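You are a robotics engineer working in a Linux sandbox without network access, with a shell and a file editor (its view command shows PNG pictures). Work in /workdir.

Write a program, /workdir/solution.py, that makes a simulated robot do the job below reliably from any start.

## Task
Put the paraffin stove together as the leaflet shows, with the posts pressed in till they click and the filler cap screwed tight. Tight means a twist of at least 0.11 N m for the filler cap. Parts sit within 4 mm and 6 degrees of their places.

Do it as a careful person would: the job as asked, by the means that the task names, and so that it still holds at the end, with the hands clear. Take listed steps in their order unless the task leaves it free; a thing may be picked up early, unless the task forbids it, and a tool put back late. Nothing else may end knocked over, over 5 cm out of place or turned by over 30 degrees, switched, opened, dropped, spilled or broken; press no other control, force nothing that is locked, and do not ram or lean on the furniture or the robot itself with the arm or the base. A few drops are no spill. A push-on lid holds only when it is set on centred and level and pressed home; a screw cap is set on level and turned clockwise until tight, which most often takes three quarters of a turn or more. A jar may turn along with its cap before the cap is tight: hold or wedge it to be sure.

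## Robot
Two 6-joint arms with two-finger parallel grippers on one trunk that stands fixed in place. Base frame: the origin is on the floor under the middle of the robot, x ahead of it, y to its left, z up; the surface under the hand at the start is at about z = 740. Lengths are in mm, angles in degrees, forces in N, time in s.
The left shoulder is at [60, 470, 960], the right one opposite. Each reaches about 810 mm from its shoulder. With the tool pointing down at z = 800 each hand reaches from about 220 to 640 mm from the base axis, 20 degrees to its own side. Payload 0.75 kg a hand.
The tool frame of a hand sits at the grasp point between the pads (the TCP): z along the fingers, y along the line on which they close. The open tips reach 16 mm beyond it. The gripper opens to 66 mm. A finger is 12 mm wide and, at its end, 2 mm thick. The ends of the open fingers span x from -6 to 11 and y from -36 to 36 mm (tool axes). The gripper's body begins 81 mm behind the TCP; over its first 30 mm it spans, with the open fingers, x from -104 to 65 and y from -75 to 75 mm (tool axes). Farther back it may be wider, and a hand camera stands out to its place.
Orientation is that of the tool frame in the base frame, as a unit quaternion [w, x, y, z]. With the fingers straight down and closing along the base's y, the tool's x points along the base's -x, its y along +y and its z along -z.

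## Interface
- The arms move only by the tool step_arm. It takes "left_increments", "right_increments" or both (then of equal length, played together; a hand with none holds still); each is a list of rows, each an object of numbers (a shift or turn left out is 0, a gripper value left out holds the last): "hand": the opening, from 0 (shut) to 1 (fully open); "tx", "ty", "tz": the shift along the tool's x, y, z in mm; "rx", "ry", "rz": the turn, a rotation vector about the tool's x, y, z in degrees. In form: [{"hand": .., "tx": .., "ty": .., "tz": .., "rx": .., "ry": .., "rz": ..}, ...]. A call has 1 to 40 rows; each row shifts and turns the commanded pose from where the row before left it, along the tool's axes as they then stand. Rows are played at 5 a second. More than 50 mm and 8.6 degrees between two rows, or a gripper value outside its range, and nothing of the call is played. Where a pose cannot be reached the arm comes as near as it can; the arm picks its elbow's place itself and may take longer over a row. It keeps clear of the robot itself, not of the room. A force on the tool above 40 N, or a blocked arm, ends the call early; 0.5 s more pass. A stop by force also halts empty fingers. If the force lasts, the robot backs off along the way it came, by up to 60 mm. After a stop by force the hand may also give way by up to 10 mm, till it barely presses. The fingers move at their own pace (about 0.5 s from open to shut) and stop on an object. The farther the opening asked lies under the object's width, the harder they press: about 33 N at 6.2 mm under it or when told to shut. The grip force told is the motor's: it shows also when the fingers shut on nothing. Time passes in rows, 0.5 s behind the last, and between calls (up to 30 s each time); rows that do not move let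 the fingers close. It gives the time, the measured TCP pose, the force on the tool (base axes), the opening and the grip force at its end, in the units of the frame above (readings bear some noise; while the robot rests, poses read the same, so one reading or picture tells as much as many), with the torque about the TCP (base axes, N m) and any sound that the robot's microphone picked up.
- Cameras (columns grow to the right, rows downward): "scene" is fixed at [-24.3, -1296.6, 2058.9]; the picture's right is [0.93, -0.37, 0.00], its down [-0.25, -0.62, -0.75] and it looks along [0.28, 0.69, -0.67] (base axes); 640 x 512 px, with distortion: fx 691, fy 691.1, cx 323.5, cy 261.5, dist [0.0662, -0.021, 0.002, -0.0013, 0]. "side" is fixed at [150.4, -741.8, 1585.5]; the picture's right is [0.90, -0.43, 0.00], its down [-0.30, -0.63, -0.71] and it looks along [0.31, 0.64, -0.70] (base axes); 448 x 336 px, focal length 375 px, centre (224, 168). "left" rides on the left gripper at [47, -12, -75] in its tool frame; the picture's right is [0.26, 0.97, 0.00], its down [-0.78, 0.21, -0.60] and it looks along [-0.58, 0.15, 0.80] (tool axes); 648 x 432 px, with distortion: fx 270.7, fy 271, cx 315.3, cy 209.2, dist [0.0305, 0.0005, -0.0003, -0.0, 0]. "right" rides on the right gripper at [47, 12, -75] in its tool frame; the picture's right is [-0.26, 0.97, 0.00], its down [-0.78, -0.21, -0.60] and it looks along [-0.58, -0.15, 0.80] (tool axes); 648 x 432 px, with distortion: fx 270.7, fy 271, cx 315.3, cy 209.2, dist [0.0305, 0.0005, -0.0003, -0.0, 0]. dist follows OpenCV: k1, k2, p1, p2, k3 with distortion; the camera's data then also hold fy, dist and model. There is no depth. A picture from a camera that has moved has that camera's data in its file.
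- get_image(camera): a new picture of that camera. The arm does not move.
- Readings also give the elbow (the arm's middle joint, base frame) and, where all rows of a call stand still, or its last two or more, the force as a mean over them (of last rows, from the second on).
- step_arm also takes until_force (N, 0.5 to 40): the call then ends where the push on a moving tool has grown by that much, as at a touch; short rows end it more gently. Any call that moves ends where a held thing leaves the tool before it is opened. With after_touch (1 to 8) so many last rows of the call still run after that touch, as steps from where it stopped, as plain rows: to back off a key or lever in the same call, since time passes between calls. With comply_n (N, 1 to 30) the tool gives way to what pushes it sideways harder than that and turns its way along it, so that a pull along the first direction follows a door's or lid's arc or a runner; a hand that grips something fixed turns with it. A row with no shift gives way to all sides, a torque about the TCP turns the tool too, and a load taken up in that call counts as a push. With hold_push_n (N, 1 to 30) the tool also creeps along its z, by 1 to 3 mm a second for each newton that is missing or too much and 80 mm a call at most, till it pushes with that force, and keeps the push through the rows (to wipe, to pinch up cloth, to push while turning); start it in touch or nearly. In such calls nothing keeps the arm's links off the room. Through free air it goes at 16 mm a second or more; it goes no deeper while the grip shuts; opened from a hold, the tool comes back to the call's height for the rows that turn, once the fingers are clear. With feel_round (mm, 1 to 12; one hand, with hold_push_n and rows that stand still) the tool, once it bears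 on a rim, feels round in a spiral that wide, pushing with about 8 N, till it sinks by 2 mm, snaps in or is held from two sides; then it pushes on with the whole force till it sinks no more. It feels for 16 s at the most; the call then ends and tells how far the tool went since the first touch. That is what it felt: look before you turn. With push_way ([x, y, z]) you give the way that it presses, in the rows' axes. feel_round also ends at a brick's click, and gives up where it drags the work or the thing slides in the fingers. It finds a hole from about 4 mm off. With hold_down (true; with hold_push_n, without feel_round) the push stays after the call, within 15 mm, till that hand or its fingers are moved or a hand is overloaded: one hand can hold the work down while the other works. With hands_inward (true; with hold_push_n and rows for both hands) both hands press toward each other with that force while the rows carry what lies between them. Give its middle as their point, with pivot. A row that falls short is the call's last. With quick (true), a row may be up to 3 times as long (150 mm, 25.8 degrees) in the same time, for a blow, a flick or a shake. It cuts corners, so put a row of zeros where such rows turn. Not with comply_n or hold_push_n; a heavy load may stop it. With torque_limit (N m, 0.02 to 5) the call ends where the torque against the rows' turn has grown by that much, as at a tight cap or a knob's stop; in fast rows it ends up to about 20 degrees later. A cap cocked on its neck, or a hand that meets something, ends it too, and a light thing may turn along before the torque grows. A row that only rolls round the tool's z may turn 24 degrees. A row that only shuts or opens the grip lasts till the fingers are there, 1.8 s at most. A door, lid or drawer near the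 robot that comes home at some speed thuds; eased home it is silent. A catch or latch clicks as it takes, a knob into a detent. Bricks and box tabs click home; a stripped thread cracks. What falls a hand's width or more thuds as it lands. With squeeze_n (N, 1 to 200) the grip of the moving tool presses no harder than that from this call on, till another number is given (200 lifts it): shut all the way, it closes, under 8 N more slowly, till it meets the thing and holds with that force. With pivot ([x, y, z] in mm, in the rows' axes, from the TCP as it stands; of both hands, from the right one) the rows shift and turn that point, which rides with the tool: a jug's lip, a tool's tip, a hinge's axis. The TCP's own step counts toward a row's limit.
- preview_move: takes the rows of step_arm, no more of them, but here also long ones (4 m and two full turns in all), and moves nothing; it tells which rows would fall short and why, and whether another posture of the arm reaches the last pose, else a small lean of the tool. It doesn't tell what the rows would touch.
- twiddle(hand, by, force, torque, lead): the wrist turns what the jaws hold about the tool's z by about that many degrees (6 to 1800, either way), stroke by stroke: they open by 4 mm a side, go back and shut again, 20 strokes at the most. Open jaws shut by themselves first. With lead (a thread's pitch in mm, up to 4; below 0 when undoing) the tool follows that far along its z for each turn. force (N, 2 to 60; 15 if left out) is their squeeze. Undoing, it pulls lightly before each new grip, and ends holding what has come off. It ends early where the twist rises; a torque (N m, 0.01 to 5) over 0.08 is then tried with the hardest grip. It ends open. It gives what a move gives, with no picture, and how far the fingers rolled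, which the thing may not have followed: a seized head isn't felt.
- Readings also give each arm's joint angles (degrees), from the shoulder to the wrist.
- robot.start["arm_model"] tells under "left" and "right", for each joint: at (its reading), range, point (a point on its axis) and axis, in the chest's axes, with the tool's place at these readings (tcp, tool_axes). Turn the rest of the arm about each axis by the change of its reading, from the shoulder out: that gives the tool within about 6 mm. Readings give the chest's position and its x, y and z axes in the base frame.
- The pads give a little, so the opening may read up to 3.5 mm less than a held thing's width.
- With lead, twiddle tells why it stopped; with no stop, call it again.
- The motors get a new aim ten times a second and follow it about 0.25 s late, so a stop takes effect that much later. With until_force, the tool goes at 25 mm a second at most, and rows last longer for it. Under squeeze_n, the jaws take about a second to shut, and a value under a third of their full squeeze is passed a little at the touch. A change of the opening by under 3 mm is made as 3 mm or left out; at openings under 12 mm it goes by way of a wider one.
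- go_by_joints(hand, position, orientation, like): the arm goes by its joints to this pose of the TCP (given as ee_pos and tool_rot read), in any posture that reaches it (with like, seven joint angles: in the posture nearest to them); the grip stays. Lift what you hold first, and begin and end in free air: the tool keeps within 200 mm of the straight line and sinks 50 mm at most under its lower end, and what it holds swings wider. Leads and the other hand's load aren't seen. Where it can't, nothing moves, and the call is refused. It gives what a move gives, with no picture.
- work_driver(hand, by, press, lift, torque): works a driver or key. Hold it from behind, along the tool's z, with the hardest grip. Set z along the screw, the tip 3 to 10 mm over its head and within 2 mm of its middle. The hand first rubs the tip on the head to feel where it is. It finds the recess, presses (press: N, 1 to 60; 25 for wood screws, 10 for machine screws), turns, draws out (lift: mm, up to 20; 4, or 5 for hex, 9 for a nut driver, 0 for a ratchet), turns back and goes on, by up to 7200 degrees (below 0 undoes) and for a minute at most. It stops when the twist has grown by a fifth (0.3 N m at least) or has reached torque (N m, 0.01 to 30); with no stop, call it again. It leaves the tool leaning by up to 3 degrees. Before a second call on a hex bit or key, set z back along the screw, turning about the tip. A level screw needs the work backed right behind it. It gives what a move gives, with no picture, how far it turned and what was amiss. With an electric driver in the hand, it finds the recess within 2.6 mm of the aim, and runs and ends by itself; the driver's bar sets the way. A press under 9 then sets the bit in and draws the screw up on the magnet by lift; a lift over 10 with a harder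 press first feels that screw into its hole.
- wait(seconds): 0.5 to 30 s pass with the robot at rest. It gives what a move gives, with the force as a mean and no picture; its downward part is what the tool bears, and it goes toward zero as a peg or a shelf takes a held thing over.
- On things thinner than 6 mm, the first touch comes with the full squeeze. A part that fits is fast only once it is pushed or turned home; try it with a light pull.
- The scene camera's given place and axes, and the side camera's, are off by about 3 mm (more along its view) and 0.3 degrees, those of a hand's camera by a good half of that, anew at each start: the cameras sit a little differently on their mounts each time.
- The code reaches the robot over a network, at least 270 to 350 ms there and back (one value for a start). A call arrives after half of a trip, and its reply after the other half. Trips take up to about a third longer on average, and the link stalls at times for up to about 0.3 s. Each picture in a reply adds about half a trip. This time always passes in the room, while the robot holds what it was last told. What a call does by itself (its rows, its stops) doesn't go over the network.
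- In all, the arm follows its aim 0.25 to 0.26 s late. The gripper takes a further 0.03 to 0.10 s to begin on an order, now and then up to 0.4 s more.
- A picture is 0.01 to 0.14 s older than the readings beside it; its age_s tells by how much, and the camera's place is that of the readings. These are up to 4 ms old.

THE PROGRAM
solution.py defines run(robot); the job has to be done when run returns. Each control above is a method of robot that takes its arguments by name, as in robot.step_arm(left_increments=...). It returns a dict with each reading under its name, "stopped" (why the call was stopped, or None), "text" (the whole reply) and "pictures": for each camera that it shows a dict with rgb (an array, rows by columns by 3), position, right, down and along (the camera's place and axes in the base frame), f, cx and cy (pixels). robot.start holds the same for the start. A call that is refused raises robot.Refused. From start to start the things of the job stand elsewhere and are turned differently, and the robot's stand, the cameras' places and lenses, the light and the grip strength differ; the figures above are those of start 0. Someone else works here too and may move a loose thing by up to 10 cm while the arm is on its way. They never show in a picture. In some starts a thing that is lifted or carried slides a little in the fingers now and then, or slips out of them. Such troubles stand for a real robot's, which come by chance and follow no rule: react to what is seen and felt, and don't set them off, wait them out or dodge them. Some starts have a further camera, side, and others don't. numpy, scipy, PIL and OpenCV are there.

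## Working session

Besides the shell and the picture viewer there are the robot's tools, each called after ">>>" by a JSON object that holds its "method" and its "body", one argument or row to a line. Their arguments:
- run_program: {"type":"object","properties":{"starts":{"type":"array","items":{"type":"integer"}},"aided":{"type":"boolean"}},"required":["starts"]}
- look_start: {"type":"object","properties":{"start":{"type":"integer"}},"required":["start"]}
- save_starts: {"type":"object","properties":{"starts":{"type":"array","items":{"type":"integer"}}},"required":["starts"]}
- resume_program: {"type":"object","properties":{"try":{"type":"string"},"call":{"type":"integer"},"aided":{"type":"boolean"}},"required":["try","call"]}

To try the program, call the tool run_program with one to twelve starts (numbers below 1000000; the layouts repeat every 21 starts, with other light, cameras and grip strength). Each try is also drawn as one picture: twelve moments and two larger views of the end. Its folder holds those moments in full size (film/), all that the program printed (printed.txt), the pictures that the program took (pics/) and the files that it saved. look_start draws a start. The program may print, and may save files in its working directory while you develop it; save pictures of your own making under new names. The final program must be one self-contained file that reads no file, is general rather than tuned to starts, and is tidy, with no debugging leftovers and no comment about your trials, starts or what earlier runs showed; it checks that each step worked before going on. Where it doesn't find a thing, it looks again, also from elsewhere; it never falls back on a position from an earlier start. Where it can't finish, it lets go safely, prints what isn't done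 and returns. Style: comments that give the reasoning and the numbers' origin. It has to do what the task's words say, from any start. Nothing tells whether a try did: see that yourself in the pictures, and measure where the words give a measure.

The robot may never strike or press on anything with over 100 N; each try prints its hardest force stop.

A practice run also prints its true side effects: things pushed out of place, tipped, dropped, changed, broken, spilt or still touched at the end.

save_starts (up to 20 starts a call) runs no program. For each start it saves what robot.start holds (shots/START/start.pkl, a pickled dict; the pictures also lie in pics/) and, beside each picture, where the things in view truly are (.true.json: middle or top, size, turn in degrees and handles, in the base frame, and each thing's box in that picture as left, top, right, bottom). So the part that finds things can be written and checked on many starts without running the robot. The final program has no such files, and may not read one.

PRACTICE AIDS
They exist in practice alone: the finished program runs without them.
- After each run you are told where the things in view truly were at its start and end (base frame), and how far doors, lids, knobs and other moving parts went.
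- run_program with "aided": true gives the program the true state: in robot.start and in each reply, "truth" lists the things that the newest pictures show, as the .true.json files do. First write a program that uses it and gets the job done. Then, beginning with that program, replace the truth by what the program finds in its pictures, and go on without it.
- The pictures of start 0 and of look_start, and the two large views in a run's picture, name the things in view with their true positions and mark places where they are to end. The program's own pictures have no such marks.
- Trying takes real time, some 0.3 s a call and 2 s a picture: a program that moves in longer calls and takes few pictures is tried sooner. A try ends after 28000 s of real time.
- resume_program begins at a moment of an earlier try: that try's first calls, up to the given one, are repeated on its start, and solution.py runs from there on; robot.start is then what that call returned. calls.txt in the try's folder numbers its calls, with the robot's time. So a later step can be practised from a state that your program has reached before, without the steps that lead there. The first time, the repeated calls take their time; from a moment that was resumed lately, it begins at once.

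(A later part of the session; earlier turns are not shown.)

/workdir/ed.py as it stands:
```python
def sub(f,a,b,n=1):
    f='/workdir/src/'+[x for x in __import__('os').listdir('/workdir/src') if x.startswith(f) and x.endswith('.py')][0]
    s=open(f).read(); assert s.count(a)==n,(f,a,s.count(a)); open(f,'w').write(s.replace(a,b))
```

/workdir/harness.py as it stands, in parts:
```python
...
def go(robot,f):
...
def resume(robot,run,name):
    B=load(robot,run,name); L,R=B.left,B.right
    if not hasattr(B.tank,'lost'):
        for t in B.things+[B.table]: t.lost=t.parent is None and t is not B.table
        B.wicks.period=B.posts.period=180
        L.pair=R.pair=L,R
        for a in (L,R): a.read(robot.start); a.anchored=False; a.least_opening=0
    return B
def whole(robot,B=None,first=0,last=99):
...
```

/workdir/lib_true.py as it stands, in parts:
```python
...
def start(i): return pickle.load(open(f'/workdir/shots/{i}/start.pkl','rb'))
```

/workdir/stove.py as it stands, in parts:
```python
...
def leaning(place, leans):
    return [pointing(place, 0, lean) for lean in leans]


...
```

```bash
cd /workdir && sed -n 301,521p src/g_hands.py; cat src/h_steps.py
```

```text
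        log('grasp', to_six(inv(pose) @ arm.pose())[:3], 'opening', arm.opening, self.scores(2))
        if not max(part.width - 4.5, 0.5) < arm.opening < part.width + 3:
            arm.relax(part.opening)
            arm.move(pose @ shift(z=-BACK))
            raise Trouble(f'the fingers missed the {thing.name}')
        # The fingers centre the thing between them and line it up with their faces.
        local = inv(arm.pose()) @ thing.pose()
        thing.put(arm, np.eye(4), HELD, inv(to_pose(to_six(local @ grip) * (0, 1, 0, 1, 0, 1))) @ local)
        arm.held, arm.part, arm.least_opening = thing, part, max(arm.opening - 4.5, 0.3 * arm.opening)
        arm.move(shift(z=50) @ arm.pose(), speed=14)
        if part.tips:
            # How it hangs has to be known before it is carried over anything.
            self.sight([self.photo(arm)], thing, SLID)
            log('hangs', self.belief.x[thing.index], self.scores(2))

    def aim(self, arm, seat, height, near):
        """The tool pose that brings what it holds so high over a seat, turned most like a given pose."""
        thing = arm.held
        yaw = bearing((inv(seat.pose()) @ near @ thing.relative())[:, 0])
        yaw -= wrap(yaw, thing.period) if thing.period else 0
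        return seat.pose() @ turn('z', yaw) @ shift(z=height) @ inv(thing.relative())

    def offset(self, thing, seat):
        return (inv(seat.pose()) @ thing.pose())[:3, 3]

    def look(self, arm, part):
        """Pictures of the work, in which the tank has to be where it was."""
        views = [self.photo(eye) for eye in ([self.other(arm), arm] if part.watch else [arm])]
        self.confirm(views, self.tank, NUDGED / 2)
        return views

    def measure(self, arm, part):
        """Find how the held thing sits in the fingers. At worst it has swung far round between them."""
        views, thing = self.look(arm, part), arm.held
        swings = [Guess(Seat(arm, turn('y', angle)), SLID, thing.relative()) for angle in range(-48, 49, 12) if angle]
        seen = self.sight(views, thing, SLID) or self.weigh(views, thing, swings, 3 * PROOF)
        log('held', arm.held.name, self.belief.x[arm.held.index], self.scores(4), to_six(self.tank.pose())[[0, 1, 5]])
        if not seen:
            raise Trouble(f'the {arm.held.name} does not show in the fingers')

    def lower(self, arm, part, seat):
        """Lower the held thing in steps, centred while it is above the entry, till it is down to the
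        stop or meets resistance. Gives how high it is then."""
        thing, waits = arm.held, 0
        trace = []  # dev
        arm.move(self.aim(arm, seat, part.entry + 16, arm.pose()), speed=10)
        arm.sink(4)
        free_force = arm.force[2]
        for step in range(40):
            x, y, z = self.offset(thing, seat)
            trace.append(f'{x:.1f},{y:.1f},{z - part.entry:.1f}' + (f'/{arm.force[2] - free_force:.0f}' if arm.force[2] - free_force > 2 else ''))  # dev
            if z > part.entry + 2:
                free_force += 0.5 * np.clip(arm.force[2] - free_force, -2, 1)
            if z < part.stop + 1.5 or arm.force[2] - free_force > 4.5:
                break
            down = 3 if z > part.entry - 4 else np.clip(z - max(part.stop, 3), 3, 20)
            if np.hypot(x, y) > part.play and part.entry < z < part.entry + 8 and waits < 6:
                down, waits = 0.7, waits + 1
            aside = seat.pose()[:2, :2] @ (x, y) * (-0.7 if z > part.entry - 1 else -0.4)
            if part.tips and 2.5 < z < part.entry - 2.5:
                # Circling lets it slip off a rim or a spigot's flat tip.
                down, aside = 2, aside + polar(1.5, 100 * step)[:2]
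            trace[-1] += f'y{wrap(bearing((inv(seat.pose()) @ thing.pose())[:, 0]), thing.period):.1f}' if thing.period else ''  # dev
            arm.sink(down, arm.sideways(thing.pose()[:3, 3], aside))
        log('  lower', ' '.join(trace), 'z', round(z, 1), 'tilt', tilt(thing.pose()).round(1), arm.force)
        return z

    def centre(self, arm, seat):
        for _ in range(6):
            off = self.offset(arm.held, seat)
            log('  centre', off, arm.force)
            if norm(off[:2]) < 0.7:
                return
            arm.sink(0, arm.sideways(arm.held.pose()[:3, 3], seat.pose()[:2, :2] @ off[:2] * -0.6))

    def touch(self, arm, point):
        """Sink toward a point, and past it, till the fingers meet something. Gives the force read before."""
        arm.sink(4)
        free_force = arm.force[2]
        for _ in range(14):
            if arm.force[2] - free_force > 3.5:
                break
            tcp = arm.pose()[:3, 3]
            arm.sink(np.clip(tcp[2] - point[2], 2, 4), arm.sideways(tcp, 0.6 * (point - tcp)[:2]))
        return free_force

    def bear_down(self, arm, point, force, done=lambda: False):
        """Press down by degrees, up to this reading, keeping the TCP over a point."""
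        for _ in range(20):
            if done() or arm.force[2] > force:
                return
            tcp = arm.pose()[:3, 3]
            log('   press', tcp - point, tilt(arm.pose()).round(1), arm.force, arm.heard.split())
            arm.press(4, tcp, arm.sideways(tcp, 0.5 * (point - tcp)[:2]))

    def set_down(self, arm, part, seat, put):
        self.travel(arm, self.aim(arm, seat, part.hover, put))
        if part.watch:
            self.watch(self.other(arm), arm.held, part, seat, put)
        self.measure(arm, part)
        if part.hover > part.entry + 40:
            arm.move(self.aim(arm, seat, part.hover, put))
            arm.move(self.aim(arm, seat, 36, put), speed=12)
            self.measure(arm, part)
        arm.heard = ''
        is_in = self.lower(arm, part, seat) < max(part.stop, 0) + (9 if part.push else 4)
        if part.tips:
            self.measure(arm, part)
            # It will drop home once its highest side is well past the entry.
            rise = arm.held.shape.radius * np.sin(np.radians(tilt(inv(seat.pose()) @ arm.held.pose())))
            is_in = self.offset(arm.held, seat)[2] + rise < part.entry - 3.5
            log('  highest side', self.offset(arm.held, seat), round(rise, 1))
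        if part.push:
            if is_in:
                self.bear_down(arm, self.aim(arm, seat, 0, put)[:3, 3], part.push, arm.has_clicked)
            log('pressed', arm.force, self.offset(arm.held, seat), arm.heard.split())
            is_in = arm.held.clicked = arm.has_clicked()
        if not is_in:
            arm.move(self.aim(arm, seat, part.hover, put), speed=12)
            raise Trouble(f'the {arm.held.name} did not go in')
        if part.loose:
            self.centre(arm, seat)

    def settle_in(self, thing, seat):
        yaw = bearing((inv(seat.pose()) @ thing.pose())[:, 0])
        thing.put(seat.parent, seat.frame @ turn('z', yaw), (0.7, 0.7, 1, 0.5, 0.5, 1))

    def let_go(self, arm, seat):
        """Open and withdraw upward. What was let go above its seat is expected to slide down."""
        thing, arm.held = arm.held, None
        self.settle_in(thing, seat)
        arm.relax(max(arm.opening, arm.part.width) + RELEASE)
        arm.move(shift(z=45) @ arm.pose(), speed=16)

    def put_back(self, arm):
        """Set what a hand holds down where it came from, by feel."""
        pose = arm.held.origin.pose() @ inv(arm.held.relative())
        self.travel(arm, shift(z=40) @ pose)
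        self.touch(arm, pose[:3, 3])
        self.let_go(arm, arm.held.origin)

    def is_seated(self, thing, seat):
        """The task allows 4 mm and 6 degrees; measuring takes about a quarter of that."""
        pose = inv(seat.pose()) @ thing.pose()
        return norm(pose[:3, 3]) < 3 and tilt(pose) < 4.5 and not (thing.period and abs(wrap(bearing(pose[:, 0]), thing.period)) > 4.5)

    def verify(self, arm, thing, part, seat):
        self.confirm(self.look(arm, part), thing, DROPPED)
        log('check', thing.name, to_six(inv(seat.pose()) @ thing.pose()), self.scores(4))
        if not self.is_seated(thing, seat):
            raise Trouble(f'the {thing.name} is not seated')

    def pick_up(self, arm, thing, part, seat):
        """Gives the arm that now holds the thing and the tool's pose for setting it down, or no arm if a
        close look shows that it is in its seat after all."""
        if thing.parent is not seat.parent and not thing.origin:
            thing.origin = Seat(thing.parent, thing.relative())
        arm, part, take, put = self.plan(arm, thing, part, seat)
        grip = inv(thing.pose()) @ take
        if part.watch:
            self.watch(self.other(arm), thing, part, seat, put)
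        self.approach(arm, thing, part, grip)
        if self.is_seated(thing, seat) and not part.push:
            self.settle_in(thing, seat)
            return None, put
        self.take(arm, thing, part, grip)
        return arm, put

    def fit(self, arm, thing, part, seat):
        """Bring a part to its seat, from wherever an earlier attempt has left it."""
        if thing.clicked and thing.parent is seat.parent:
            return
        for base in (self.tank, thing.parent):
            if base in self.things and base.lost:
                self.find(base)
        if thing.lost:
            self.find(thing, seat)
        # What tips in the grip slides a little at each snag, and needs a fresh grip in the end.
        if thing.parent in (self.left, self.right) and thing.parent.part.tips and self.attempt % 4 == 3:
            self.put_back(thing.parent)
        if thing.parent in (self.left, self.right):
            arm = thing.parent
            put = self.best_put(arm, thing, arm.part, seat, inv(thing.relative()))[1]
        else:
            arm, put = self.pick_up(arm, thing, part, seat)
        if arm:
            self.set_down(arm, arm.part, seat, put)
            self.let_go(arm, seat)
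            if not thing.clicked:
                self.verify(arm, thing, part, seat)

    def recover(self):
        """After a stop: see what is still in the hands, and lift them clear."""
        for arm in (self.left, self.right):
            if not arm.anchored:
                arm.read(self.robot.wait(seconds=1))
                if arm.held and arm.opening < arm.least_opening:
                    self.lose(arm.held)
                    arm.held = None
                arm.jump(arm.pose())
                if not arm.held and arm.opening > 2:
                    arm.grip(arm.opening + RELEASE)
                arm.move(self.raised(arm, arm.pose(), arm.pose()[2, 3] + 30), speed=14)

    def persist(self, action, *arguments, attempts=8):
        for self.attempt in range(attempts):
            try:
                if self.attempt:
                    self.recover()
                return action(*arguments)
            except Trouble as trouble:
                if self.attempt + 1 == attempts:
                    raise
                print(f'Trying again, as {trouble}.')

    def finish(self):
        """Leave nothing in the hands, and the hands clear."""
        for arm in (self.left, self.right):
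            if arm.held:
                self.put_back(arm)
        self.clear_hands()
# ---------------------------------------------------------------- the job

def leaning(place, leans):
    return [pointing(place, 0, lean) for lean in leans]


def either_way_up(grips):
    return [grip @ turn('z', roll) for grip in grips for roll in (0, 180)]


def tip_grips(radius, height):
    """For a rod on the table: the fingers' lowest corners touch the table beside it."""
    return either_way_up(pointing((radius, 0, height), 0, lean) @ shift(6, 0, -16.5) for lean in (36, 44, 52, 60))


def wall_grips(radius, leans=(20, 26, 32, 38)):
    """One finger inside a tube and one outside, 15 mm deep, leaning along the wall."""
    return [grip for side in (-1, 1) for grip in leaning((0, side * radius, 82), leans)]


def fallen_wall_grips(radius):
    return either_way_up(wall_grips(radius, (30, 38, 46, 54)))


def rim_grips():
    """Pinch the rim, leaning in against the plate's sag, with one of its holes right under the camera."""
    return [turn('z', 60 + side * angle) @ pointing((-114.3, 0, 2), 0, 6, 90 * side) @ shift(z=-16)
            for angle in (14, 19) for side in (-1, 1)]


def prong_grips():
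    """Take a prong end to end: the ring then hangs under the line between the pads, and cannot swing."""
    return [turn('z', 45) @ pointing((-62.5, 0, 29), 90 * side, lean) for lean in (30, 36, 42, 48) for side in (-1, 1)]


CAP_PART = Part(leaning((0, 0, 20), (0, 8, 16)), opening=50, width=32.8, squeeze=15, hover=22, entry=6, play=0.8, watch=0)
WICK_PART = Part(leaning((0, 0, 98), (32, 38, 44, 50, 56)), opening=24, width=8, squeeze=20,
                 hover=112, entry=95, play=0.9, watch=220, stop=34, fallen=[dict(grips=tip_grips(4, 88))])
NARROW_PART = Part(leaning((0, 0, 70), (26, 32, 38, 44)), opening=OPEN, width=57, squeeze=20,
                   hover=48, entry=6, play=1.5, watch=230,
                   fallen=[dict(grips=either_way_up(grip @ shift(z=-5) for grip in leaning((0, 0, 72), (38, 46, 54, 62)))),
                           dict(grips=fallen_wall_grips(28), opening=22, width=4.5, squeeze=30, tips=True)])
WIDE_PART = Part(wall_grips(47), opening=22, width=2.5, squeeze=30, hover=100, entry=9, play=1.0, watch=230,
                 fallen=[dict(grips=fallen_wall_grips(47))], tips=True)
JACKET_PART = WIDE_PART._replace(grips=wall_grips(65), entry=7, play=1.2, fallen=[dict(grips=fallen_wall_grips(65))])
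SPREADER_PART = Part(leaning((-4, 0, 28.5), (28, 34, 40)), opening=34, width=14, squeeze=20,
                     hover=24, entry=6, play=1.2, watch=230)
POST_PART = Part(leaning((0, 0, 114), (26, 32, 38, 44, 50)), opening=26, width=10, squeeze=40,
                 hover=40, entry=18, play=0.8, watch=230, stop=-8, push=30, fallen=[dict(grips=tip_grips(5, 108))])
PLATE_PART = Part(rim_grips(), opening=15, width=3, squeeze=200,
                  hover=60, entry=14, play=1.2, watch=310, stop=4, deep=True, tips=True)
SUPPORT_PART = Part(prong_grips(), opening=OPEN, width=59, squeeze=200,
                    hover=40, entry=11, play=1.5, watch=280, stop=0.5, tips=True, loose=True)
CAP_OPENING = CAP_PART.width + RELEASE
POST_FOOT = 55.5


class Assembly(Hands):

    def __init__(self, robot):
        super().__init__(robot)
        self.cap, self.plate = self.new('filler cap', CAP), self.new('drip plate', PLATE, 120)
        self.wicks = self.new('wick rack', rack_shape(WICK_RACK, wick_pieces, WICK_HOLES), 180)
        self.posts = self.new('post rack', rack_shape(POST_RACK, post_pieces, POST_HOLES), 180)
        self.narrow, self.wide = self.new('narrow sleeve', NARROW), self.new('wide sleeve', WIDE)
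        self.jacket, self.spreader = self.new('heat jacket', JACKET), self.new('flame spreader', SPREADER)
        self.support = self.new('pot support', SUPPORT, 90)

    def scores(self, count):  # dev
        return [round(float(x['score']), 2) for x in self.robot.fits[-count:]]  # dev

    def look_round(self):
        self.persist(self.calibrate, attempts=3)
        self.survey(self.right, [self.narrow, self.wide, self.jacket, self.spreader, self.support])
        self.go_home(self.right)
        self.survey(self.left, [self.cap, self.wicks, self.posts, self.plate])

    def place(self, arm, thing, part, x=0.0, y=0.0, z=0.0):
        self.persist(self.fit, arm, thing, part, Seat(self.tank, shift(x, y, z)))
        if thing.name in ('heat jacket', 'post', 'drip plate'):
            self.tank.marks.append(thing)

    def hold_tank(self, arm, work):
        """Press the shut fingers on the tank's shoulder, across from the neck, so that it cannot turn."""
        spots = (apply(self.tank.pose(), polar(100, angle * arm.side, 55)) for angle in (40, 55, 70, 85))
        options = [(0, pointing(spot, arm.heading(spot) + swing, lean) @ shift(z=-16.5))
                   for spot in spots for swing in (-30, -15, 0, 15, 30) for lean in (20, 30, 40)]
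        hand = np.vstack([self.other(arm).body, finger_points(CAP_OPENING)])
        taken = np.vstack([apply(shift(z=z) @ work @ turn('z', roll), hand) for z in (0, 50) for roll in (-20, 20)])
        pose = self.best_beside(arm, options, 0, taken, [self.tank])
        self.travel(arm, shift(z=18) @ pose, width=0)
        start = arm.pose()[2, 3]  # dev
        free_force = self.touch(arm, pose[:3, 3])
        self.bear_down(arm, arm.pose()[:3, 3], free_force + 14)
        log('hold tank', arm.q.round(), start - arm.pose()[2, 3], arm.force)
        if arm.force[2] < free_force + 10:
            raise Trouble('the tank could not be held')

    def tighten_cap(self):
        """Turn in strokes of 40 degrees, which is all the room that the burner leaves the fingers. Their
        squeeze limits the twist: they slip at 0.17 to 0.3 N m, before the thread or the tank gives."""
        arm, holder, seat = self.left, self.right, Seat(self.tank, shift(*NECK[:2], 57.3))
        grip = pointing((0, 0, 23), 0, 0, -20)
        if self.tank.lost:
            self.find(self.tank)
        self.travel(arm, shift(z=40) @ seat.pose() @ grip, width=CAP_OPENING)
        self.look(arm, CAP_PART)
        self.hold_tank(holder, seat.pose() @ grip @ turn('z', 20))
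        self.look(arm, CAP_PART)
        arm.move(seat.pose() @ grip, speed=14)
        arm.settle(seat.pose() @ grip, 1.5)
        start, stroke, squeeze, twists, tight = arm.command, 40, 12, [], 0
        while tight < 2 and len(twists) < 36:
            drift = arm.pose()[2, 3] - (seat.pose() @ grip)[2, 3]
            if drift > 2:
                start = start + 0.4 * drift * (arm.solve(shift(z=-1) @ arm.pose()) - arm.q)
            arm.send([arm.command, start, start, start + np.eye(6)[5] * stroke], [CAP_OPENING, None, 0], squeeze_n=squeeze)
            twists.append(arm.torque[2])
            # The wrist's own friction shows in the first, free turns.
            twist = twists[-1] - min(np.median(twists[:7]), 0.05)
            log(len(twists), twists[-1], round(twist, 2), arm.opening, (inv(seat.pose()) @ arm.pose())[:3, 3], holder.force)
            # With a noise of 0.025 N m, one high reading or two fair ones prove the 0.11 N m.
            tight += int(twist > 0.13) + int(twist > 0.17)
            # Fingers that slip far walk off the cap, so the last strokes are short.
            stroke, squeeze = (15, min(squeeze + 2, 18)) if twist > 0.07 else (40, squeeze)
        arm.relax(CAP_OPENING)
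        arm.move(shift(z=45) @ arm.pose(), speed=16)
        holder.move(shift(z=40) @ holder.pose(), speed=16)
        if tight < 2:
            raise Trouble('the filler cap did not get tight')
        self.cap.put(self.tank, seat.frame, (0.5, 0.5, 3, 0.5, 0.5, 0))
        self.verify(arm, self.cap, CAP_PART, seat)

    def screw_on_cap(self):
        self.place(self.left, self.cap, CAP_PART, *NECK[:2], 64)
        self.persist(self.tighten_cap, attempts=3)

    def draw_rod(self, rack, half, pieces, holes, name):
        """Single out the rod nearest to the left arm."""
        if rack.lost:
            self.find(rack)
        holes.sort(key=lambda hole: norm(apply(rack.pose(), hole) - self.left.base[:3, 3]))
        rod = self.new(name, Shape(pieces()))
        rod.put(rack, shift(*holes.pop(0)), (0.3, 0.3, 0.3, 0.7, 0.7, 0))
        rack.shape = rack_shape(half, pieces, holes)
        return rod

    def put_in_wicks(self):
        holes = list(WICK_HOLES)
        for tube in TUBES:
            self.place(self.left, self.draw_rod(self.wicks, WICK_RACK, wick_pieces, holes, 'wick'), WICK_PART, *tube[:2], 6)

    def put_on_burner(self):
        self.place(self.right, self.narrow, NARROW_PART, z=DECK)
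        self.place(self.right, self.wide, WIDE_PART, z=DECK)
        self.place(self.right, self.jacket, JACKET_PART, z=DECK)
        self.place(self.right, self.spreader, SPREADER_PART, z=DECK + 73)

    def press_in_posts(self):
        holes = list(POST_HOLES)
        for socket in SOCKETS:
            self.place(self.left, self.draw_rod(self.posts, POST_RACK, post_pieces, holes, 'post'), POST_PART, *socket[:2], POST_FOOT)

    def put_on_plate(self):
        self.place(self.left, self.plate, PLATE_PART, z=POST_FOOT + 122)

    def put_on_support(self):
        self.place(self.right, self.support, SUPPORT_PART, z=POST_FOOT + 125)

    def steps(self):
        return [('finding the parts', self.look_round), ('filler cap', self.screw_on_cap), ('wicks', self.put_in_wicks),
                ('sleeves, jacket and spreader', self.put_on_burner), ('posts', self.press_in_posts),
                ('drip plate', self.put_on_plate), ('pot support', self.put_on_support)]


def run(robot):
    job = Assembly(robot)
    steps = job.steps()
    try:
        while steps:
            steps[0][1]()
            steps.pop(0)
        print('The stove is put together.')
    except Trouble as trouble:
        print(f'Stopped, as {trouble}. Not done: {"; ".join(name for name, _ in steps)}.')
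    try:
        job.persist(job.finish, attempts=3)
    except Trouble as trouble:
        print(f'The hands are not clear, as {trouble}.')
```

```bash
cd /workdir && cat src/e_vision.py; cat build.py dry.py; cat rep.sh
```

```text
# ---------------------------------------------------------------- seeing

# Each material's looks, taken from pictures of it: mean and spread of log brightness, of log
# red/green and of log green/blue, all against the table in the same picture.
LOOKS = {
    TABLE: ((-0.15, 0, 0), (0.28, 0.03, 0.04)),
    GREEN: ((-0.65, -0.55, 0.08), (0.4, 0.19, 0.08)),
    BLACK: ((-1.1, -0.05, -0.13), (0.27, 0.05, 0.08)),
    BRASS: ((-0.45, 0.12, 0.52), (0.35, 0.07, 0.17)),
    RED: ((-0.65, 0.88, -0.09), (0.35, 0.24, 0.11)),
    WHITE: ((0.14, -0.06, -0.13), (0.2, 0.03, 0.045)),
    WOOD: ((-0.7, 0.25, 0.08), (0.25, 0.05, 0.05)),
    SHINY: ((-0.8, 0, 0.1), (0.42, 0.25, 0.3)),
    RIM: ((0.0, -0.1, -0.15), (0.28, 0.05, 0.08)),
    MESH: ((-0.5, -0.02, -0.01), (0.28, 0.07, 0.06)),
}
# A finger (x, distance from its pad, z in the tool frame) and the gripper's body with the camera.
FINGER = np.array([(-3, 0, 16.5), (8.5, 0, 16.5), (8.5, 3, 16.5), (-3, 3, 16.5),
                   (-30, 0, -55), (24, 0, -55), (24, 34, -55), (-30, 34, -55)])
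CARRIER = np.array([(x, y, z) for x in (-30, 24) for y in (14, 52) for z in (-36, -70)])
BODY = np.array([(x, y, z) for x in (-104, 75) for y in (-75, 75) for z in (-55, -200)])


def sample(image, pixels):
    pixels = np.asarray(pixels, np.float32)
    return cv2.remap(image, pixels.reshape(len(pixels), -1, 2), None, cv2.INTER_LINEAR,
                     borderMode=cv2.BORDER_REPLICATE).reshape(pixels.shape[:-1] + image.shape[2:])


def camera_pose(picture):
    pose = shift(*picture['position'])
    pose[:3, :3] = Rotation.from_matrix(np.c_[picture['right'], picture['down'], picture['along']]).as_matrix()
    return pose


class View:
    """A hand camera's picture, with what is needed to compare shapes with it."""

    def __init__(self, picture, arm, other):
        self.arm, self.q = arm, arm.q
        self.focal = np.array([picture['f'], picture.get('fy', picture['f'])])
        self.centre = np.array([picture['cx'], picture['cy']])
        self.distortion = np.array(picture.get('dist', np.zeros(5)), float)
        self.image = cv2.GaussianBlur(picture['rgb'].astype(np.float32), (0, 0), 0.5)
        self.free = np.zeros(self.image.shape[:2], np.float32)
        self.free[2:-2, 2:-2] = 1
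        for hand in (arm, other):
            for side in (-1, 1):
                for corners in (FINGER, CARRIER):
                    self.hide(hand.pose(), (corners + (0, hand.opening / 2, 0)) * (1, side, 1))
        self.hide(other.pose(), BODY)
        self.free = cv2.erode(self.free, np.ones((5, 5)))

        red, green, blue = cv2.split(np.log(self.image + 10))
        light = (red + green + blue) / 3
        self.colour = np.dstack([light, red - green, green - blue])
        # The tan table is the yardstick for exposure and colour cast.
        tan = (np.abs(red - green - 0.15) < 0.15) & (np.abs(green - blue - 0.27) < 0.17) & (light > 4.4) & (self.free > 0)
        table = np.median(self.colour[tan], axis=0) if tan.sum() > 500 else (5.1, 0.15, 0.27)
        self.colour -= np.float32(table)
        self.maps = {}

    def hide(self, pose, corners):
        """Blank out a convex body."""
        corners = apply(inv(self.pose()) @ pose, corners)
        points = (corners[:, None, None] + (corners[:, None] - corners[:, None, None])
                  * np.linspace(0, 1, 12)[:, None]).reshape(-1, 3)
        points = points[points[:, 2] > 0.35 * norm(points, axis=1)]
        if len(points):
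            cv2.fillConvexPoly(self.free, cv2.convexHull(np.int32(self.project(points).round())), 0)

    def pose(self, x=None):
        x = self.arm.belief.x if x is None else x
        return self.arm.pose(x, self.q) @ self.arm.mount @ to_pose(x[self.arm.mount_errors])

    def project(self, points):
        flat = points[..., :2] / np.maximum(points[..., 2:], 1)
        x, y = flat[..., 0], flat[..., 1]
        k1, k2, p1, p2, k3 = self.distortion
        r = np.minimum(x * x + y * y, 3)
        grow = 1 + r * (k1 + r * (k2 + r * k3))
        return np.stack([x * grow + 2 * p1 * x * y + p2 * (r + 2 * x * x),
                         y * grow + 2 * p2 * x * y + p1 * (r + 2 * y * y)], -1) * self.focal + self.centre

    def likeness(self, material):
        """For each pixel, from 0 to 1, how well it could show this material."""
        if material not in self.maps:
            mean, spread = np.float32(LOOKS[material])
            off = np.square((self.colour - mean) / spread).sum(2)
            self.maps[material] = 1 / (1 + np.square(off / 7))
        return self.maps[material]

    def distinct(self, material):
        """Where this material shows and the table does not. Perforated steel mirrors the table, and
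        is told from it by its holes: brightness that changes in every direction."""
        if material not in (MESH, RIM):
            return self.likeness(material) * (1 - self.likeness(TABLE)) * self.free
        down, right = np.gradient(self.colour[..., 0])
        a, b, c = (cv2.GaussianBlur(part, (0, 0), 2.5) for part in (right * right, down * down, right * down))
        grain = np.sqrt(np.maximum((a + b) / 2 - np.hypot((a - b) / 2, c), 0))
        return np.clip((grain - 0.01) / 0.02, 0, 1) * self.likeness(MESH) * self.free


class Edges:
    """The edge points that a shape shows at a pose in the camera's frame, among other things."""

    def __init__(self, view, shape, pose, others=(), step=3.0, masked=True):
        eye = inv(pose)[:3, 3]
        points, tangents = shape.outline(eye, step * norm(eye - shape.middle) / view.focal[0])
        seen = apply(pose, points)
        pixels = view.project(seen)
        keep = ((sample(view.free, pixels) > 0.99) | (not masked)) & (seen[:, 2] > 20)
        self.share = keep.mean()
        points, seen, pixels, tangents = points[keep], seen[keep], pixels[keep], tangents[keep] @ pose[:3, :3].T
        distance = norm(seen, axis=1)
        across = np.cross(seen, tangents)
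        across /= norm(across, axis=1)[:, None] + 1e-9
        # One ray a little to either side tells what the edge parts, and whether it is hidden.
        rays = np.vstack([seen / distance[:, None] + side * 0.6 / view.focal[0] * across for side in (-1, 1)])
        depth, material = shape.cast(eye, rays @ pose[:3, :3])
        own = np.isfinite(depth)
        for other, other_pose in others:
            other_depth, other_material = other.cast(inv(other_pose)[:3, 3], rays @ other_pose[:3, :3])
            nearer = other_depth < depth
            depth[nearer], material[nearer], own[nearer] = other_depth[nearer], other_material[nearer], False
        behind = np.minimum(depth.reshape(2, -1) - distance, 99)
        material, own = material.reshape(2, -1), own.reshape(2, -1)
        # A ray that grazes a round side enters it well before the outline's own point.
        graze = np.where(behind.max(0) > 4, 2 + np.sqrt(shape.radius * distance / view.focal[0] * 1.5), 3)
        keep = ((behind.min(0) > -graze) & ((np.abs(behind) < graze) & own).any(0)
                & ((material[0] != material[1]) | (behind.max(0) > 6)))
        along = view.project(seen + 0.1 * tangents) - pixels
        normals = np.c_[-along[:, 1], along[:, 0]] / (norm(along, axis=1)[:, None] + 1e-9)
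        normals *= np.sign(((view.project(seen + across) - pixels) * normals).sum(1))[:, None]
        # The nearer side comes first, and normals point away from it.
        flip = np.where(material[0] != material[1], np.where(np.abs(behind[0] - behind[1]) > 4, behind[1] < behind[0],
                                                             material[1] < material[0]), behind[1] < behind[0])
        self.points, self.pixels = points[keep], pixels[keep]
        self.normals = np.where(flip[:, None], -normals, normals)[keep]
        self.material = np.where(flip, material[::-1], material)[:, keep]
        self.own = np.where(flip, own[::-1], own)[:, keep]

    def slopes(self, view, pose):
        """How many pixels each point moves along its normal for a small change of the pose."""
        moved = [view.project(apply(pose @ to_pose(1e-2 * unit), self.points)) for unit in np.eye(6)]
        return (((np.array(moved) - self.pixels) * self.normals).sum(2) * 1e2).T

    def candidates(self, view, reach):
        """The six likeliest edges along each normal: how far off they lie, and their worth (0 to 1)."""
        steps = np.arange(-reach - 2, reach + 2.1, 0.5)
        line = self.pixels[:, None] + steps[:, None] * self.normals[:, None]
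        beside = 1.2 * self.normals[:, None, ::-1] * (1, -1)
        colour = sum(sample(view.image, line + k * beside) for k in (-1, 0, 1)) / 3
        jump = norm(colour[:, 5:-1] - colour[:, 1:-5], axis=2)
        before, here, after = jump[:, :-2], jump[:, 1:-1], jump[:, 2:]
        contrast = here / (colour[:, 4:-4].mean(2) + 40)
        worth = contrast ** 2 / (contrast ** 2 + 0.12 ** 2) * (here > before) * (here >= after)
        for side, sign in enumerate((-1, 1)):
            for material in np.unique(self.material[side]):
                rows = self.material[side] == material
                # Colours bleed across an edge, so they are read both near it and farther off.
                like = np.maximum(*(sample(view.likeness(material), line[rows, 4:-4] + sign * away * self.normals[rows, None])
                                    for away in (1.5, 3)))
                # What lies behind a body is less certain than the body itself.
                worth[rows] *= np.where(self.own[side, rows, None], 0.1 + 0.9 * like, 0.5 + 0.5 * like)
        worth *= sample(view.free, line[:, 4:-4]) > 0.5
        offsets = steps[4:-4] + 0.25 * np.clip((before - after) / np.minimum(before - 2 * here + after, -1e-6), -1, 1)
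        best = np.argsort(-worth * (1 - 0.3 * np.abs(offsets) / reach), axis=1)[:, :6]
        return np.take_along_axis(offsets, best, 1), np.take_along_axis(worth, best, 1)


def match(view, shape, pose, prior, others, guess=None):
    """Fit a shape's edges to the picture, near a pose with this covariance. Gives a score from 0 to 1,
    the number of edge points, the change of the pose and the information that the edges hold on it."""
    random = np.random.default_rng(0)
    change = np.zeros(6) if guess is None else guess
    stiffness, score, information = inv(prior), 0.0, np.zeros((6, 6))
    for again in range(4):
        now = pose @ to_pose(change)
        edges = Edges(view, shape, now, others)
        if len(edges.points) < 12:
            return 0.0, 0, change, np.zeros((6, 6))
        # Steps are taken in the frame of the pose as it now stands; this turns them into changes.
        into = np.array([to_six(to_pose(change) @ to_pose(1e-2 * unit)) - change for unit in np.eye(6)]).T * 1e2
        slopes = edges.slopes(view, now) @ inv(into)
        # Search widely by drawing poses, but no farther than the edges' slopes hold (about 7 pixels).
        cov = inv(stiffness + slopes.T @ slopes / len(slopes) / (7.0, 3.0, 1.5, 1.5)[again] ** 2)
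        spread = np.sqrt(np.einsum('ij,jk,ik->i', slopes, cov, slopes))
        offsets, worth = edges.candidates(view, int(np.clip(3 * np.percentile(spread, 90), 4, 24)))
        step, few = np.zeros(6), slice(None, None, 1 + len(slopes) // 250)
        while True:
            width = np.sqrt(np.trace(slopes @ cov @ slopes.T) / len(slopes))
            if width < 0.7:
                break
            draws = np.vstack([step, step + random.standard_normal((500, 6)) @ np.linalg.cholesky(cov).T])
            miss = np.float32(draws @ slopes[few].T)[:, :, None] - np.float32(offsets[few])
            fit = (np.float32(worth[few]) / (1 + np.square(miss / np.float32(0.6 + 0.4 * width)))).max(2).mean(1)
            merit = 100 * fit - 0.5 * (((change + draws) @ stiffness) * (change + draws)).sum(1)
            best = draws[np.argsort(-merit)[:20]]
            step, cov = best[:5].mean(0), 0.5 * np.cov(best.T) + 0.2 * cov
        # Least squares on the nearest edges. Blur makes each kind of edge lie a little off; that
        # offset is fitted along and left out again.
        kinds = np.unique(edges.material[0] * 16 + edges.material[1], return_inverse=True)[1]
        full = np.c_[slopes, np.eye(kinds.max() + 1)[kinds]]
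        step = np.r_[step, np.zeros(kinds.max() + 1)]
        held = np.eye(len(step)) / 0.35 ** 2
        held[:6, :6] = stiffness
        for width in (1.2, 0.9, 0.7, 0.6, 0.6):
            miss = offsets - (full @ step)[:, None]
            weights = worth / (1 + (miss / width) ** 2) ** 2
            pick = np.arange(len(full)), weights.argmax(1)
            # Neighbouring points err alike, so that many count for no more than 100 of 0.5 pixels each.
            weight = weights[pick] * min(1, 100 / len(full)) / 0.5 ** 2
            normal = full.T * weight @ full + held
            step += np.linalg.solve(normal, full.T @ (weight * miss[pick]) - held @ (step + np.pad(change, (0, len(step) - 6))))
        change = change + step[:6]
        # In a busy patch edges are met anywhere, so what is met 3 pixels aside is taken off.
        on, before, behind = ((worth / (1 + (offsets - (full @ step)[:, None] + aside) ** 2)).max(1).mean() for aside in (0, -3, 3))
        score = on - (before + behind) / 2
        information = inv(inv(normal)[:6, :6]) - stiffness
        if np.sqrt(np.mean((slopes @ step[:6]) ** 2)) < 0.8:
            break
    return score, len(full), change, information


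def best_turn(view, shape, pose, angles):
    """The pose turned about its own axis to where the most edges meet."""
    def merit(angle):
        edges = Edges(view, shape, pose @ turn('z', angle))
        if not len(edges.points):
            return 0
        offsets, worth = edges.candidates(view, 3)
        return ((worth / (1 + (offsets / 1.5) ** 2)).max(1) - 0.2).sum()

    return pose @ turn('z', max(angles, key=merit))


def search(view, shape, floor, reach, rest):
    """Likely places, best first, of a shape that rests so on a plane (in the camera's frame), within
    reach of its origin. This goes by colour alone: the body's just inside its edges, not so outside."""
    maps = np.zeros((len(LOOKS),) + view.free.shape, np.float32)
    # Bright steel takes on any colour, so it is only used for rods, which have little else.
    materials = {piece[0] for piece in shape.lathes + shape.boxes} - (set() if shape.is_rod else {SHINY})
    for material in materials:
        maps[material] = cv2.GaussianBlur(view.distinct(material), (0, 0), 1.5)
    anything = maps.max(0) > 0.5
    height, width = view.free.shape
    cell = 70.0
    fine = np.linspace(-0.45, 0.45, 10) * cell
    moves = np.array([(a, b, 0) for a in fine for b in fine])
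    cells = np.arange(-round(reach / cell), round(reach / cell) + 1) * cell
    # A rod's ends differ; a lying tube and a block look the same after half a turn.
    yaws = range(0, 360, 6) if shape.is_rod and tilt(rest) else range(0, 180, 12) if tilt(rest) or shape.boxes else (0,)
    found = []
    for x, y in ((x, y) for x in cells for y in cells if np.hypot(x, y) < reach + cell / 2):
        here = floor @ shift(x, y)
        middle = apply(here @ rest, shape.middle)
        size = view.focal[0] * (shape.bound + cell / 2) / max(middle[2], 1)
        (left, top), (right, bottom) = np.int32([view.project(middle) - size, view.project(middle) + size]).clip(0)
        if middle[2] < 60 or norm(middle) > 600 or anything[top:bottom, left:right].sum() < 60:
            continue
        for yaw in yaws:
            pose = here @ turn('z', yaw) @ rest
            edges = Edges(view, shape, pose, step=9, masked=False)
            telling = (edges.material[0] != edges.material[1]) & np.isin(edges.material[0], list(materials)) & (edges.material[1] != MESH)
            if telling.sum() < 6:
                continue
            pixels = view.project(apply(pose, edges.points[telling]) + (moves @ floor[:3, :3].T)[:, None])
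            like = []
            for side in (-2.5, 5):
                u, v = np.int32(pixels + side * edges.normals[telling] + 0.5).transpose(2, 0, 1)
                u, v = u.clip(0, width - 1), v.clip(0, height - 1)
                like.append(maps[edges.material[0, telling], v, u])
            shown = view.free[v, u]
            merit = ((like[0] - like[1]) * shown).sum(1) / (shown.sum(1) + 0.3 * telling.sum() + 1)
            found.append((merit.max(), here @ shift(*moves[merit.argmax()]) @ turn('z', yaw)))
    return sorted(found, key=lambda entry: -entry[0])
import glob,re
s='\n\n'.join(open(f).read().rstrip('\n')+'\n' for f in sorted(glob.glob('/workdir/src/*.py')))
open('/workdir/stove.py','w').write(s)
t=''.join(l for l in s.splitlines(True) if not l.rstrip().endswith('# dev') and not l.lstrip().startswith('log('))
t=re.sub(r'\n\n\n(    +)',r'\n\n\1',t)
open('/workdir/final.py','w').write(t)
# kinematic dry run of the whole job with perfect arms and sight
from fake import *
import sys,traceback
S.log=lambda *a:None
W=[]
def patch(B):
    def follow(s,path,width=None):
        P=np.array([s.q]+list(path)); j=np.abs(np.diff(P,axis=0)).max()
        if j>25 or P[:,4].min()<4 or np.abs(P[:,5]).max()>165 or np.abs(P[:,3]).max()>120 or P[:,2].min()<12 or P[:,4].max()>122: W.append((s.name,s.held and s.held.name,'jump',round(j),'lo',P.min(0).round(),'hi',P.max(0).round()))
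        s.q=s.command=path[-1]
        if width is not None: s.opening=min(width,66)
    S.Arm.follow=follow
    def jump(s,pose): s.q=s.command=s.solve(pose); s.anchored=True
    S.Arm.jump=jump
    S.Arm.settle=lambda *a:None
    def relax(s,width=None):
        if width is not None: s.opening=min(width,66)
    S.Arm.relax=relax
    def grip(s,w,**k): s.opening=CUR[0].width-1 if w==0 else min(w,66)
    S.Arm.grip=grip
    S.Arm.has_clicked=lambda s:True
    H=S.Assembly
    H.photo=lambda *a:None; H.sight=lambda *a,**k:True; H.scores=lambda *a:0
    def touch(s,arm,point): arm.move(S.shift(*(point-arm.pose()[:3,3]))@arm.pose()); arm.force=np.array([0,0,20.]); return 0
    H.touch=touch; H.bear_down=lambda *a:None
    def lower(s,arm,part,seat): arm.move(s.aim(arm,seat,max(part.stop,0),arm.pose())); return max(part.stop,0)
    H.lower=lower
    def tighten(s):
        arm,holder,seat=s.left,s.right,S.Seat(s.tank,S.shift(*S.NECK[:2],57.3)); grip=S.pointing((0,0,23),0,0,-20)
        s.travel(arm,S.shift(z=40)@seat.pose()@grip,width=42); s.hold_tank(holder,seat.pose()@grip@S.turn('z',20)); arm.move(seat.pose()@grip)
        arm.move(S.shift(z=45)@arm.pose()); holder.move(S.shift(z=40)@holder.pose())
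    H.tighten_cap=tighten
CUR=[None]; f0=S.Assembly.fit; p0=S.Assembly.plan; M={}
def fit(s,arm,thing,part,seat): CUR[0]=part; return f0(s,arm,thing,part,seat)
S.Assembly.fit=fit
def lg(*a):
    if a[0]=='plan': M[a[1]]=min(M.get(a[1],(99,)),(a[3],a[2][0]))
S.log=lg
def dry(k,moved=None,rng=None):
    B=bench(k); patch(B); W.clear(); M.clear()
    for th,xy in ((B.cap,(310,120)),(B.posts,(620,440)),(B.wicks,(600,250))):
        if th.lost: th.put(B.table,S.shift(*xy)@S.turn('z',rng.uniform(-25,25)),np.zeros(6))
    note=''
    if moved:
        th=getattr(B,moved)
        for _ in range(200):
            d=S.polar(rng.uniform(30,100),rng.uniform(0,360)); p=S.shift(*d)@th.pose()@S.turn('z',rng.uniform(-30,30))
            if B.is_vacant(th,p) and p[0,3]-th.shape.radius>200: th.put(B.table,S.inv(B.table.pose())@p,np.zeros(6)); note=f'{moved} to {p[:2,3]}'; break
    try:
        for name,step in B.steps()[1:]: step()
        B.clear_hands(); r='ok'
    except S.Trouble as e: r='TROUBLE '+str(e)
    print(k,note,r,{n[:9]:v for n,v in M.items() if v[0]<3 and not (n=='pot support' and v[0]>-3)},flush=True)
    for w in W: print('      ',*w)
if __name__=='__main__':
    rng=np.random.default_rng(int(sys.argv[1]))
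    for k in range(int(sys.argv[1]),21,2): dry(k,rng.choice(sys.argv[2:]) if sys.argv[2:] else None,rng)
#!/bin/bash
# short report of runs
for d in /workdir/runs/$1*; do echo "#### $d"; grep -i 'Trying\|TROUBLE\|Error\|Traceback\|== saved\|^real\|stopped\|thud\|crack\|pop\|Stopped\|not clear\|put together' $(ls $d/dev.txt $d/printed.txt 2>/dev/null | head -1) | grep -v "^stopped" | cut -c1-${2:-150} | awk '/== saved/{printf "%s@%s ",$3,$6; next} {print}'; done
```

```bash
cd /workdir && python3 - <<'E'
from ed import sub
sub('h',"leaning((0, 0, 114), (26, 32, 38, 44, 50))","leaning((0, 0, 118), (26, 32, 38, 44, 50))")
E
python3 build.py && diff <(cat src_046/*.py) <(cat src/*.py) | grep -c '^[<>]'; cat > solution.py <<'E'
import sys; sys.path.insert(0,'/workdir')
from harness import *
def f(robot):
    B=resume(robot,'046_start17','end'); whole(robot,B,3,3)
def run(robot): go(robot,f)
E
ls runs | tail -14; tail -30 runs/046_start17*/dev.txt | cut -c1-220
```

```text
128
045_start6
045_start7
046_start13
046_start14
046_start15
046_start16
046_start17
046_start18
046_start19
046_start20
046_start21
046_start22
046_start23
046_start24tail: cannot open 'runs/046_start17*/dev.txt' for reading: No such file or directory
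```

```bash
cd /workdir && ls runs/046_start17 runs/046_start19; tail -30 runs/046_start17/printed.txt | cut -c1-220; tail -3 runs/046_start17/calls.txt
```

```text
runs/046_start17:
calls.txt
film
film.png
log.pkl
pics
printed.txt
solution.py
state_end.pkl
state_s0.pkl
state_s1.pkl
state_s2.pkl

runs/046_start19:
calls.txt
film
film.png
log.pkl
pics
printed.txt
solution.py
state_end.pkl
state_s0.pkl
state_s1.pkl
state_s2.pkl
   evidence narrow sleeve 0.15 1 -20.9 best 3.0
   evidence narrow sleeve 0.15 1 -23.6 best 3.0
  guess narrow sleeve [ 338.66 -206.87  737.7 ] 90.0 92.2 [ 303.4  -224.04  766.55] 91.0
  guess narrow sleeve [ 339.15 -206.35  737.7 ] 90.0 92.2 [ 303.48 -223.94  766.5 ] 91.0
  guess narrow sleeve [ 339.43 -206.12  737.7 ] 90.0 91.7 [ 303.55 -223.9   766.41] 91.0
plan narrow sleeve right -22.0 29.0 [40. 60. 65.  5. 81.  9.] [ 64.  54.  64. -82.  36. 100.]
plan narrow sleeve left -inf
Trying again, as there is no way to handle the narrow sleeve.
   evidence narrow sleeve 0.15 1 -25.8 best 3.0
   evidence narrow sleeve 0.15 1 -15.9 best 3.0
   evidence narrow sleeve 0.15 1 -23.5 best 3.0
   evidence narrow sleeve 0.15 1 -22.2 best 3.0
  guess narrow sleeve [ 339.33 -206.08  737.69] 90.0 94.2 [ 303.65 -223.85  766.44] 91.0
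  guess narrow sleeve [ 339.32 -206.52  737.68] 90.0 93.6 [ 303.65 -223.85  766.38] 91.0
  guess narrow sleeve [ 339.69 -206.16  737.69] 90.0 94.2 [ 303.69 -223.81  766.36] 91.0
plan narrow sleeve right -22.6 29.0 [40. 60. 65.  5. 82.  9.] [ 64.  54.  64. -82.  36. 100.]
plan narrow sleeve left -inf
Trying again, as there is no way to handle the narrow sleeve.
   evidence narrow sleeve 0.15 1 -25.1 best 3.0
   evidence narrow sleeve 0.15 1 -14.9 best 3.0
   evidence narrow sleeve 0.15 1 -22.0 best 3.0
   evidence narrow sleeve 0.15 1 -20.8 best 3.0
  guess narrow sleeve [ 338.67 -206.68  737.69] 90.0 95.5 [ 303.25 -223.89  766.7 ] 91.0
  guess narrow sleeve [ 339.2  -206.46  737.69] 90.0 95.2 [ 303.33 -223.84  766.6 ] 91.0
  guess narrow sleeve [ 338.98 -206.57  737.69] 90.0 95.5 [ 303.31 -223.84  766.62] 91.0
plan narrow sleeve right -22.4 29.0 [40. 60. 65.  5. 82.  9.] [ 64.  54.  64. -82.  36. 100.]
plan narrow sleeve left -inf
TROUBLE there is no way to handle the narrow sleeve
== saved end at call 385 t=899.0
real 1127s cpu 128s calls 386
383 895.6 s get_image
384 899.0 s step_arm
385 899.3 s get_image
```

```bash
cd /workdir && tail -2 runs/046_start19/calls.txt; cat > solution.py <<'E'
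import sys; sys.path.insert(0,'/workdir')
from harness import *
def f(robot):
    B=resume(robot,'046_start17' if abs(robot.start['t']-899.3)<3 else '046_start19','end'); whole(robot,B,3,3)
def run(robot): go(robot,f)
E
```

```text
377 898.0 s step_arm
378 898.4 s get_image
```

>>> {"method": "resume_program", "body": {
  "try": "046_start17",
  "call": 385,
  "aided": true
}}

```text
start 17: the program ran to its end; ended at 1349 s after 107 calls; force stops 0; side effects: none; picture: runs/047_start17/film.png
truly, at the start (base frame, mm): stove tank middle [458.0, 45.0, 790.0], turned -90.0 degrees; wick middle [576.0, 305.0, 803.0], turned -87.0 degrees; wick middle [578.0, 271.0, 803.0], turned -87.0 degrees; wick middle [579.0, 237.0, 803.0], turned -87.0 degrees; wick middle [581.0, 203.0, 803.0], turned -87.0 degrees; wick middle [612.0, 306.0, 803.0], turned -87.0 degrees; wick middle [614.0, 272.0, 803.0], turned -87.0 degrees; wick middle [615.0, 239.0, 803.0], turned -87.0 degrees; wick middle [617.0, 205.0, 803.0], turned -87.0 degrees; narrow sleeve middle [397.0, -179.0, 780.0], turned -116.0 degrees; wide sleeve middle [642.0, -336.0, 780.0], turned -85.0 degrees; heat jacket middle [548.0, -177.0, 780.0], turned -82.0 degrees; flame spreader middle [304.0, -167.0, 752.0], turned -78.0 degrees; drip plate middle [407.0, 360.0, 748.0], turned -86.0 degrees; pot support middle [364.0, -375.0, 756.0], turned -88.0 degrees; post middle [657.0, 429.0, 814.0], turned -72.0 degrees
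truly, at the end (base frame, mm): stove tank middle [460.0, 45.0, 790.0], turned -90.0 degrees; wick middle [495.0, 60.0, 803.0], turned -81.0 degrees; wick middle [474.0, 80.0, 803.0], turned -77.0 degrees; wick middle [445.0, 80.0, 803.0], turned -50.0 degrees; wick middle [425.0, 30.0, 803.0], turned -108.0 degrees; wick middle [425.0, 59.0, 803.0], turned -80.0 degrees; wick middle [446.0, 9.0, 803.0], turned -78.0 degrees; wick middle [475.0, 10.0, 803.0], turned -72.0 degrees; wick middle [495.0, 31.0, 803.0], turned -104.0 degrees; narrow sleeve middle [346.0, -203.0, 769.0], turned -63.0 degrees; wide sleeve middle [642.0, -336.0, 780.0], turned -85.0 degrees; heat jacket middle [548.0, -177.0, 780.0], turned -82.0 degrees; flame spreader middle [302.0, -166.0, 752.0], turned -80.0 degrees; drip plate middle [407.0, 360.0, 748.0], turned -86.0 degrees; pot support middle [364.0, -375.0, 756.0], turned -88.0 degrees; post middle [657.0, 429.0, 814.0], turned -72.0 degrees
Trying again, as the narrow sleeve is not where it should be.
Trying again, as the narrow sleeve is not where it should be.
Trying again, as the narrow sleeve is not where it should be.
Trying again, as the narrow sleeve is not where it should be.
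TROUBLE the narrow sleeve is not where it should be
```

>>> {"method": "resume_program", "body": {
  "try": "046_start19",
  "call": 378,
  "aided": true
}}

```text
start 19: the program ran to its end; ended at 1021 s after 47 calls; force stops 0; side effects: none; picture: runs/048_start19/film.png
truly, at the start (base frame, mm): stove tank middle [491.0, 40.0, 790.0], turned -93.0 degrees; wick middle [582.0, 318.0, 803.0], turned -90.0 degrees; wick middle [582.0, 284.0, 803.0], turned -90.0 degrees; wick middle [582.0, 250.0, 803.0], turned -90.0 degrees; wick middle [582.0, 216.0, 803.0], turned -90.0 degrees; wick middle [618.0, 318.0, 803.0], turned -90.0 degrees; wick middle [618.0, 284.0, 803.0], turned -90.0 degrees; wick middle [618.0, 250.0, 803.0], turned -90.0 degrees; wick middle [618.0, 216.0, 803.0], turned -90.0 degrees; narrow sleeve middle [421.0, -172.0, 780.0], turned -91.0 degrees; wide sleeve middle [560.0, -390.0, 780.0], turned -75.0 degrees; heat jacket middle [549.0, -212.0, 780.0], turned -87.0 degrees; flame spreader middle [337.0, -156.0, 752.0], turned -109.0 degrees; drip plate middle [381.0, 347.0, 748.0], turned -83.0 degrees; pot support middle [362.0, -318.0, 756.0], turned -85.0 degrees; post middle [716.0, 429.0, 814.0], turned -106.0 degrees
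truly, at the end (base frame, mm): stove tank middle [491.0, 40.0, 790.0], turned -93.0 degrees; wick middle [527.0, 53.0, 803.0], turned -84.0 degrees; wick middle [508.0, 75.0, 803.0], turned -82.0 degrees; wick middle [479.0, 76.0, 803.0], turned -46.0 degrees; wick middle [455.0, 28.0, 803.0], turned -110.0 degrees; wick middle [457.0, 57.0, 803.0], turned -74.0 degrees; wick middle [475.0, 6.0, 803.0], turned -69.0 degrees; wick middle [504.0, 5.0, 803.0], turned -76.0 degrees; wick middle [526.0, 24.0, 803.0], turned -115.0 degrees; narrow sleeve middle [504.0, -128.0, 769.0], turned -67.0 degrees; wide sleeve middle [560.0, -390.0, 780.0], turned -75.0 degrees; heat jacket middle [550.0, -212.0, 780.0], turned -87.0 degrees; flame spreader middle [337.0, -156.0, 752.0], turned -109.0 degrees; drip plate middle [381.0, 347.0, 748.0], turned -83.0 degrees; pot support middle [362.0, -318.0, 756.0], turned -85.0 degrees; post middle [716.0, 429.0, 814.0], turned -106.0 degrees
Trying again, as the right hand has no free way.
Trying again, as the right hand has no free way.
Trying again, as the right hand has no free way.
Trying again, as the right hand has no free way.
TROUBLE the right hand has no free way
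```

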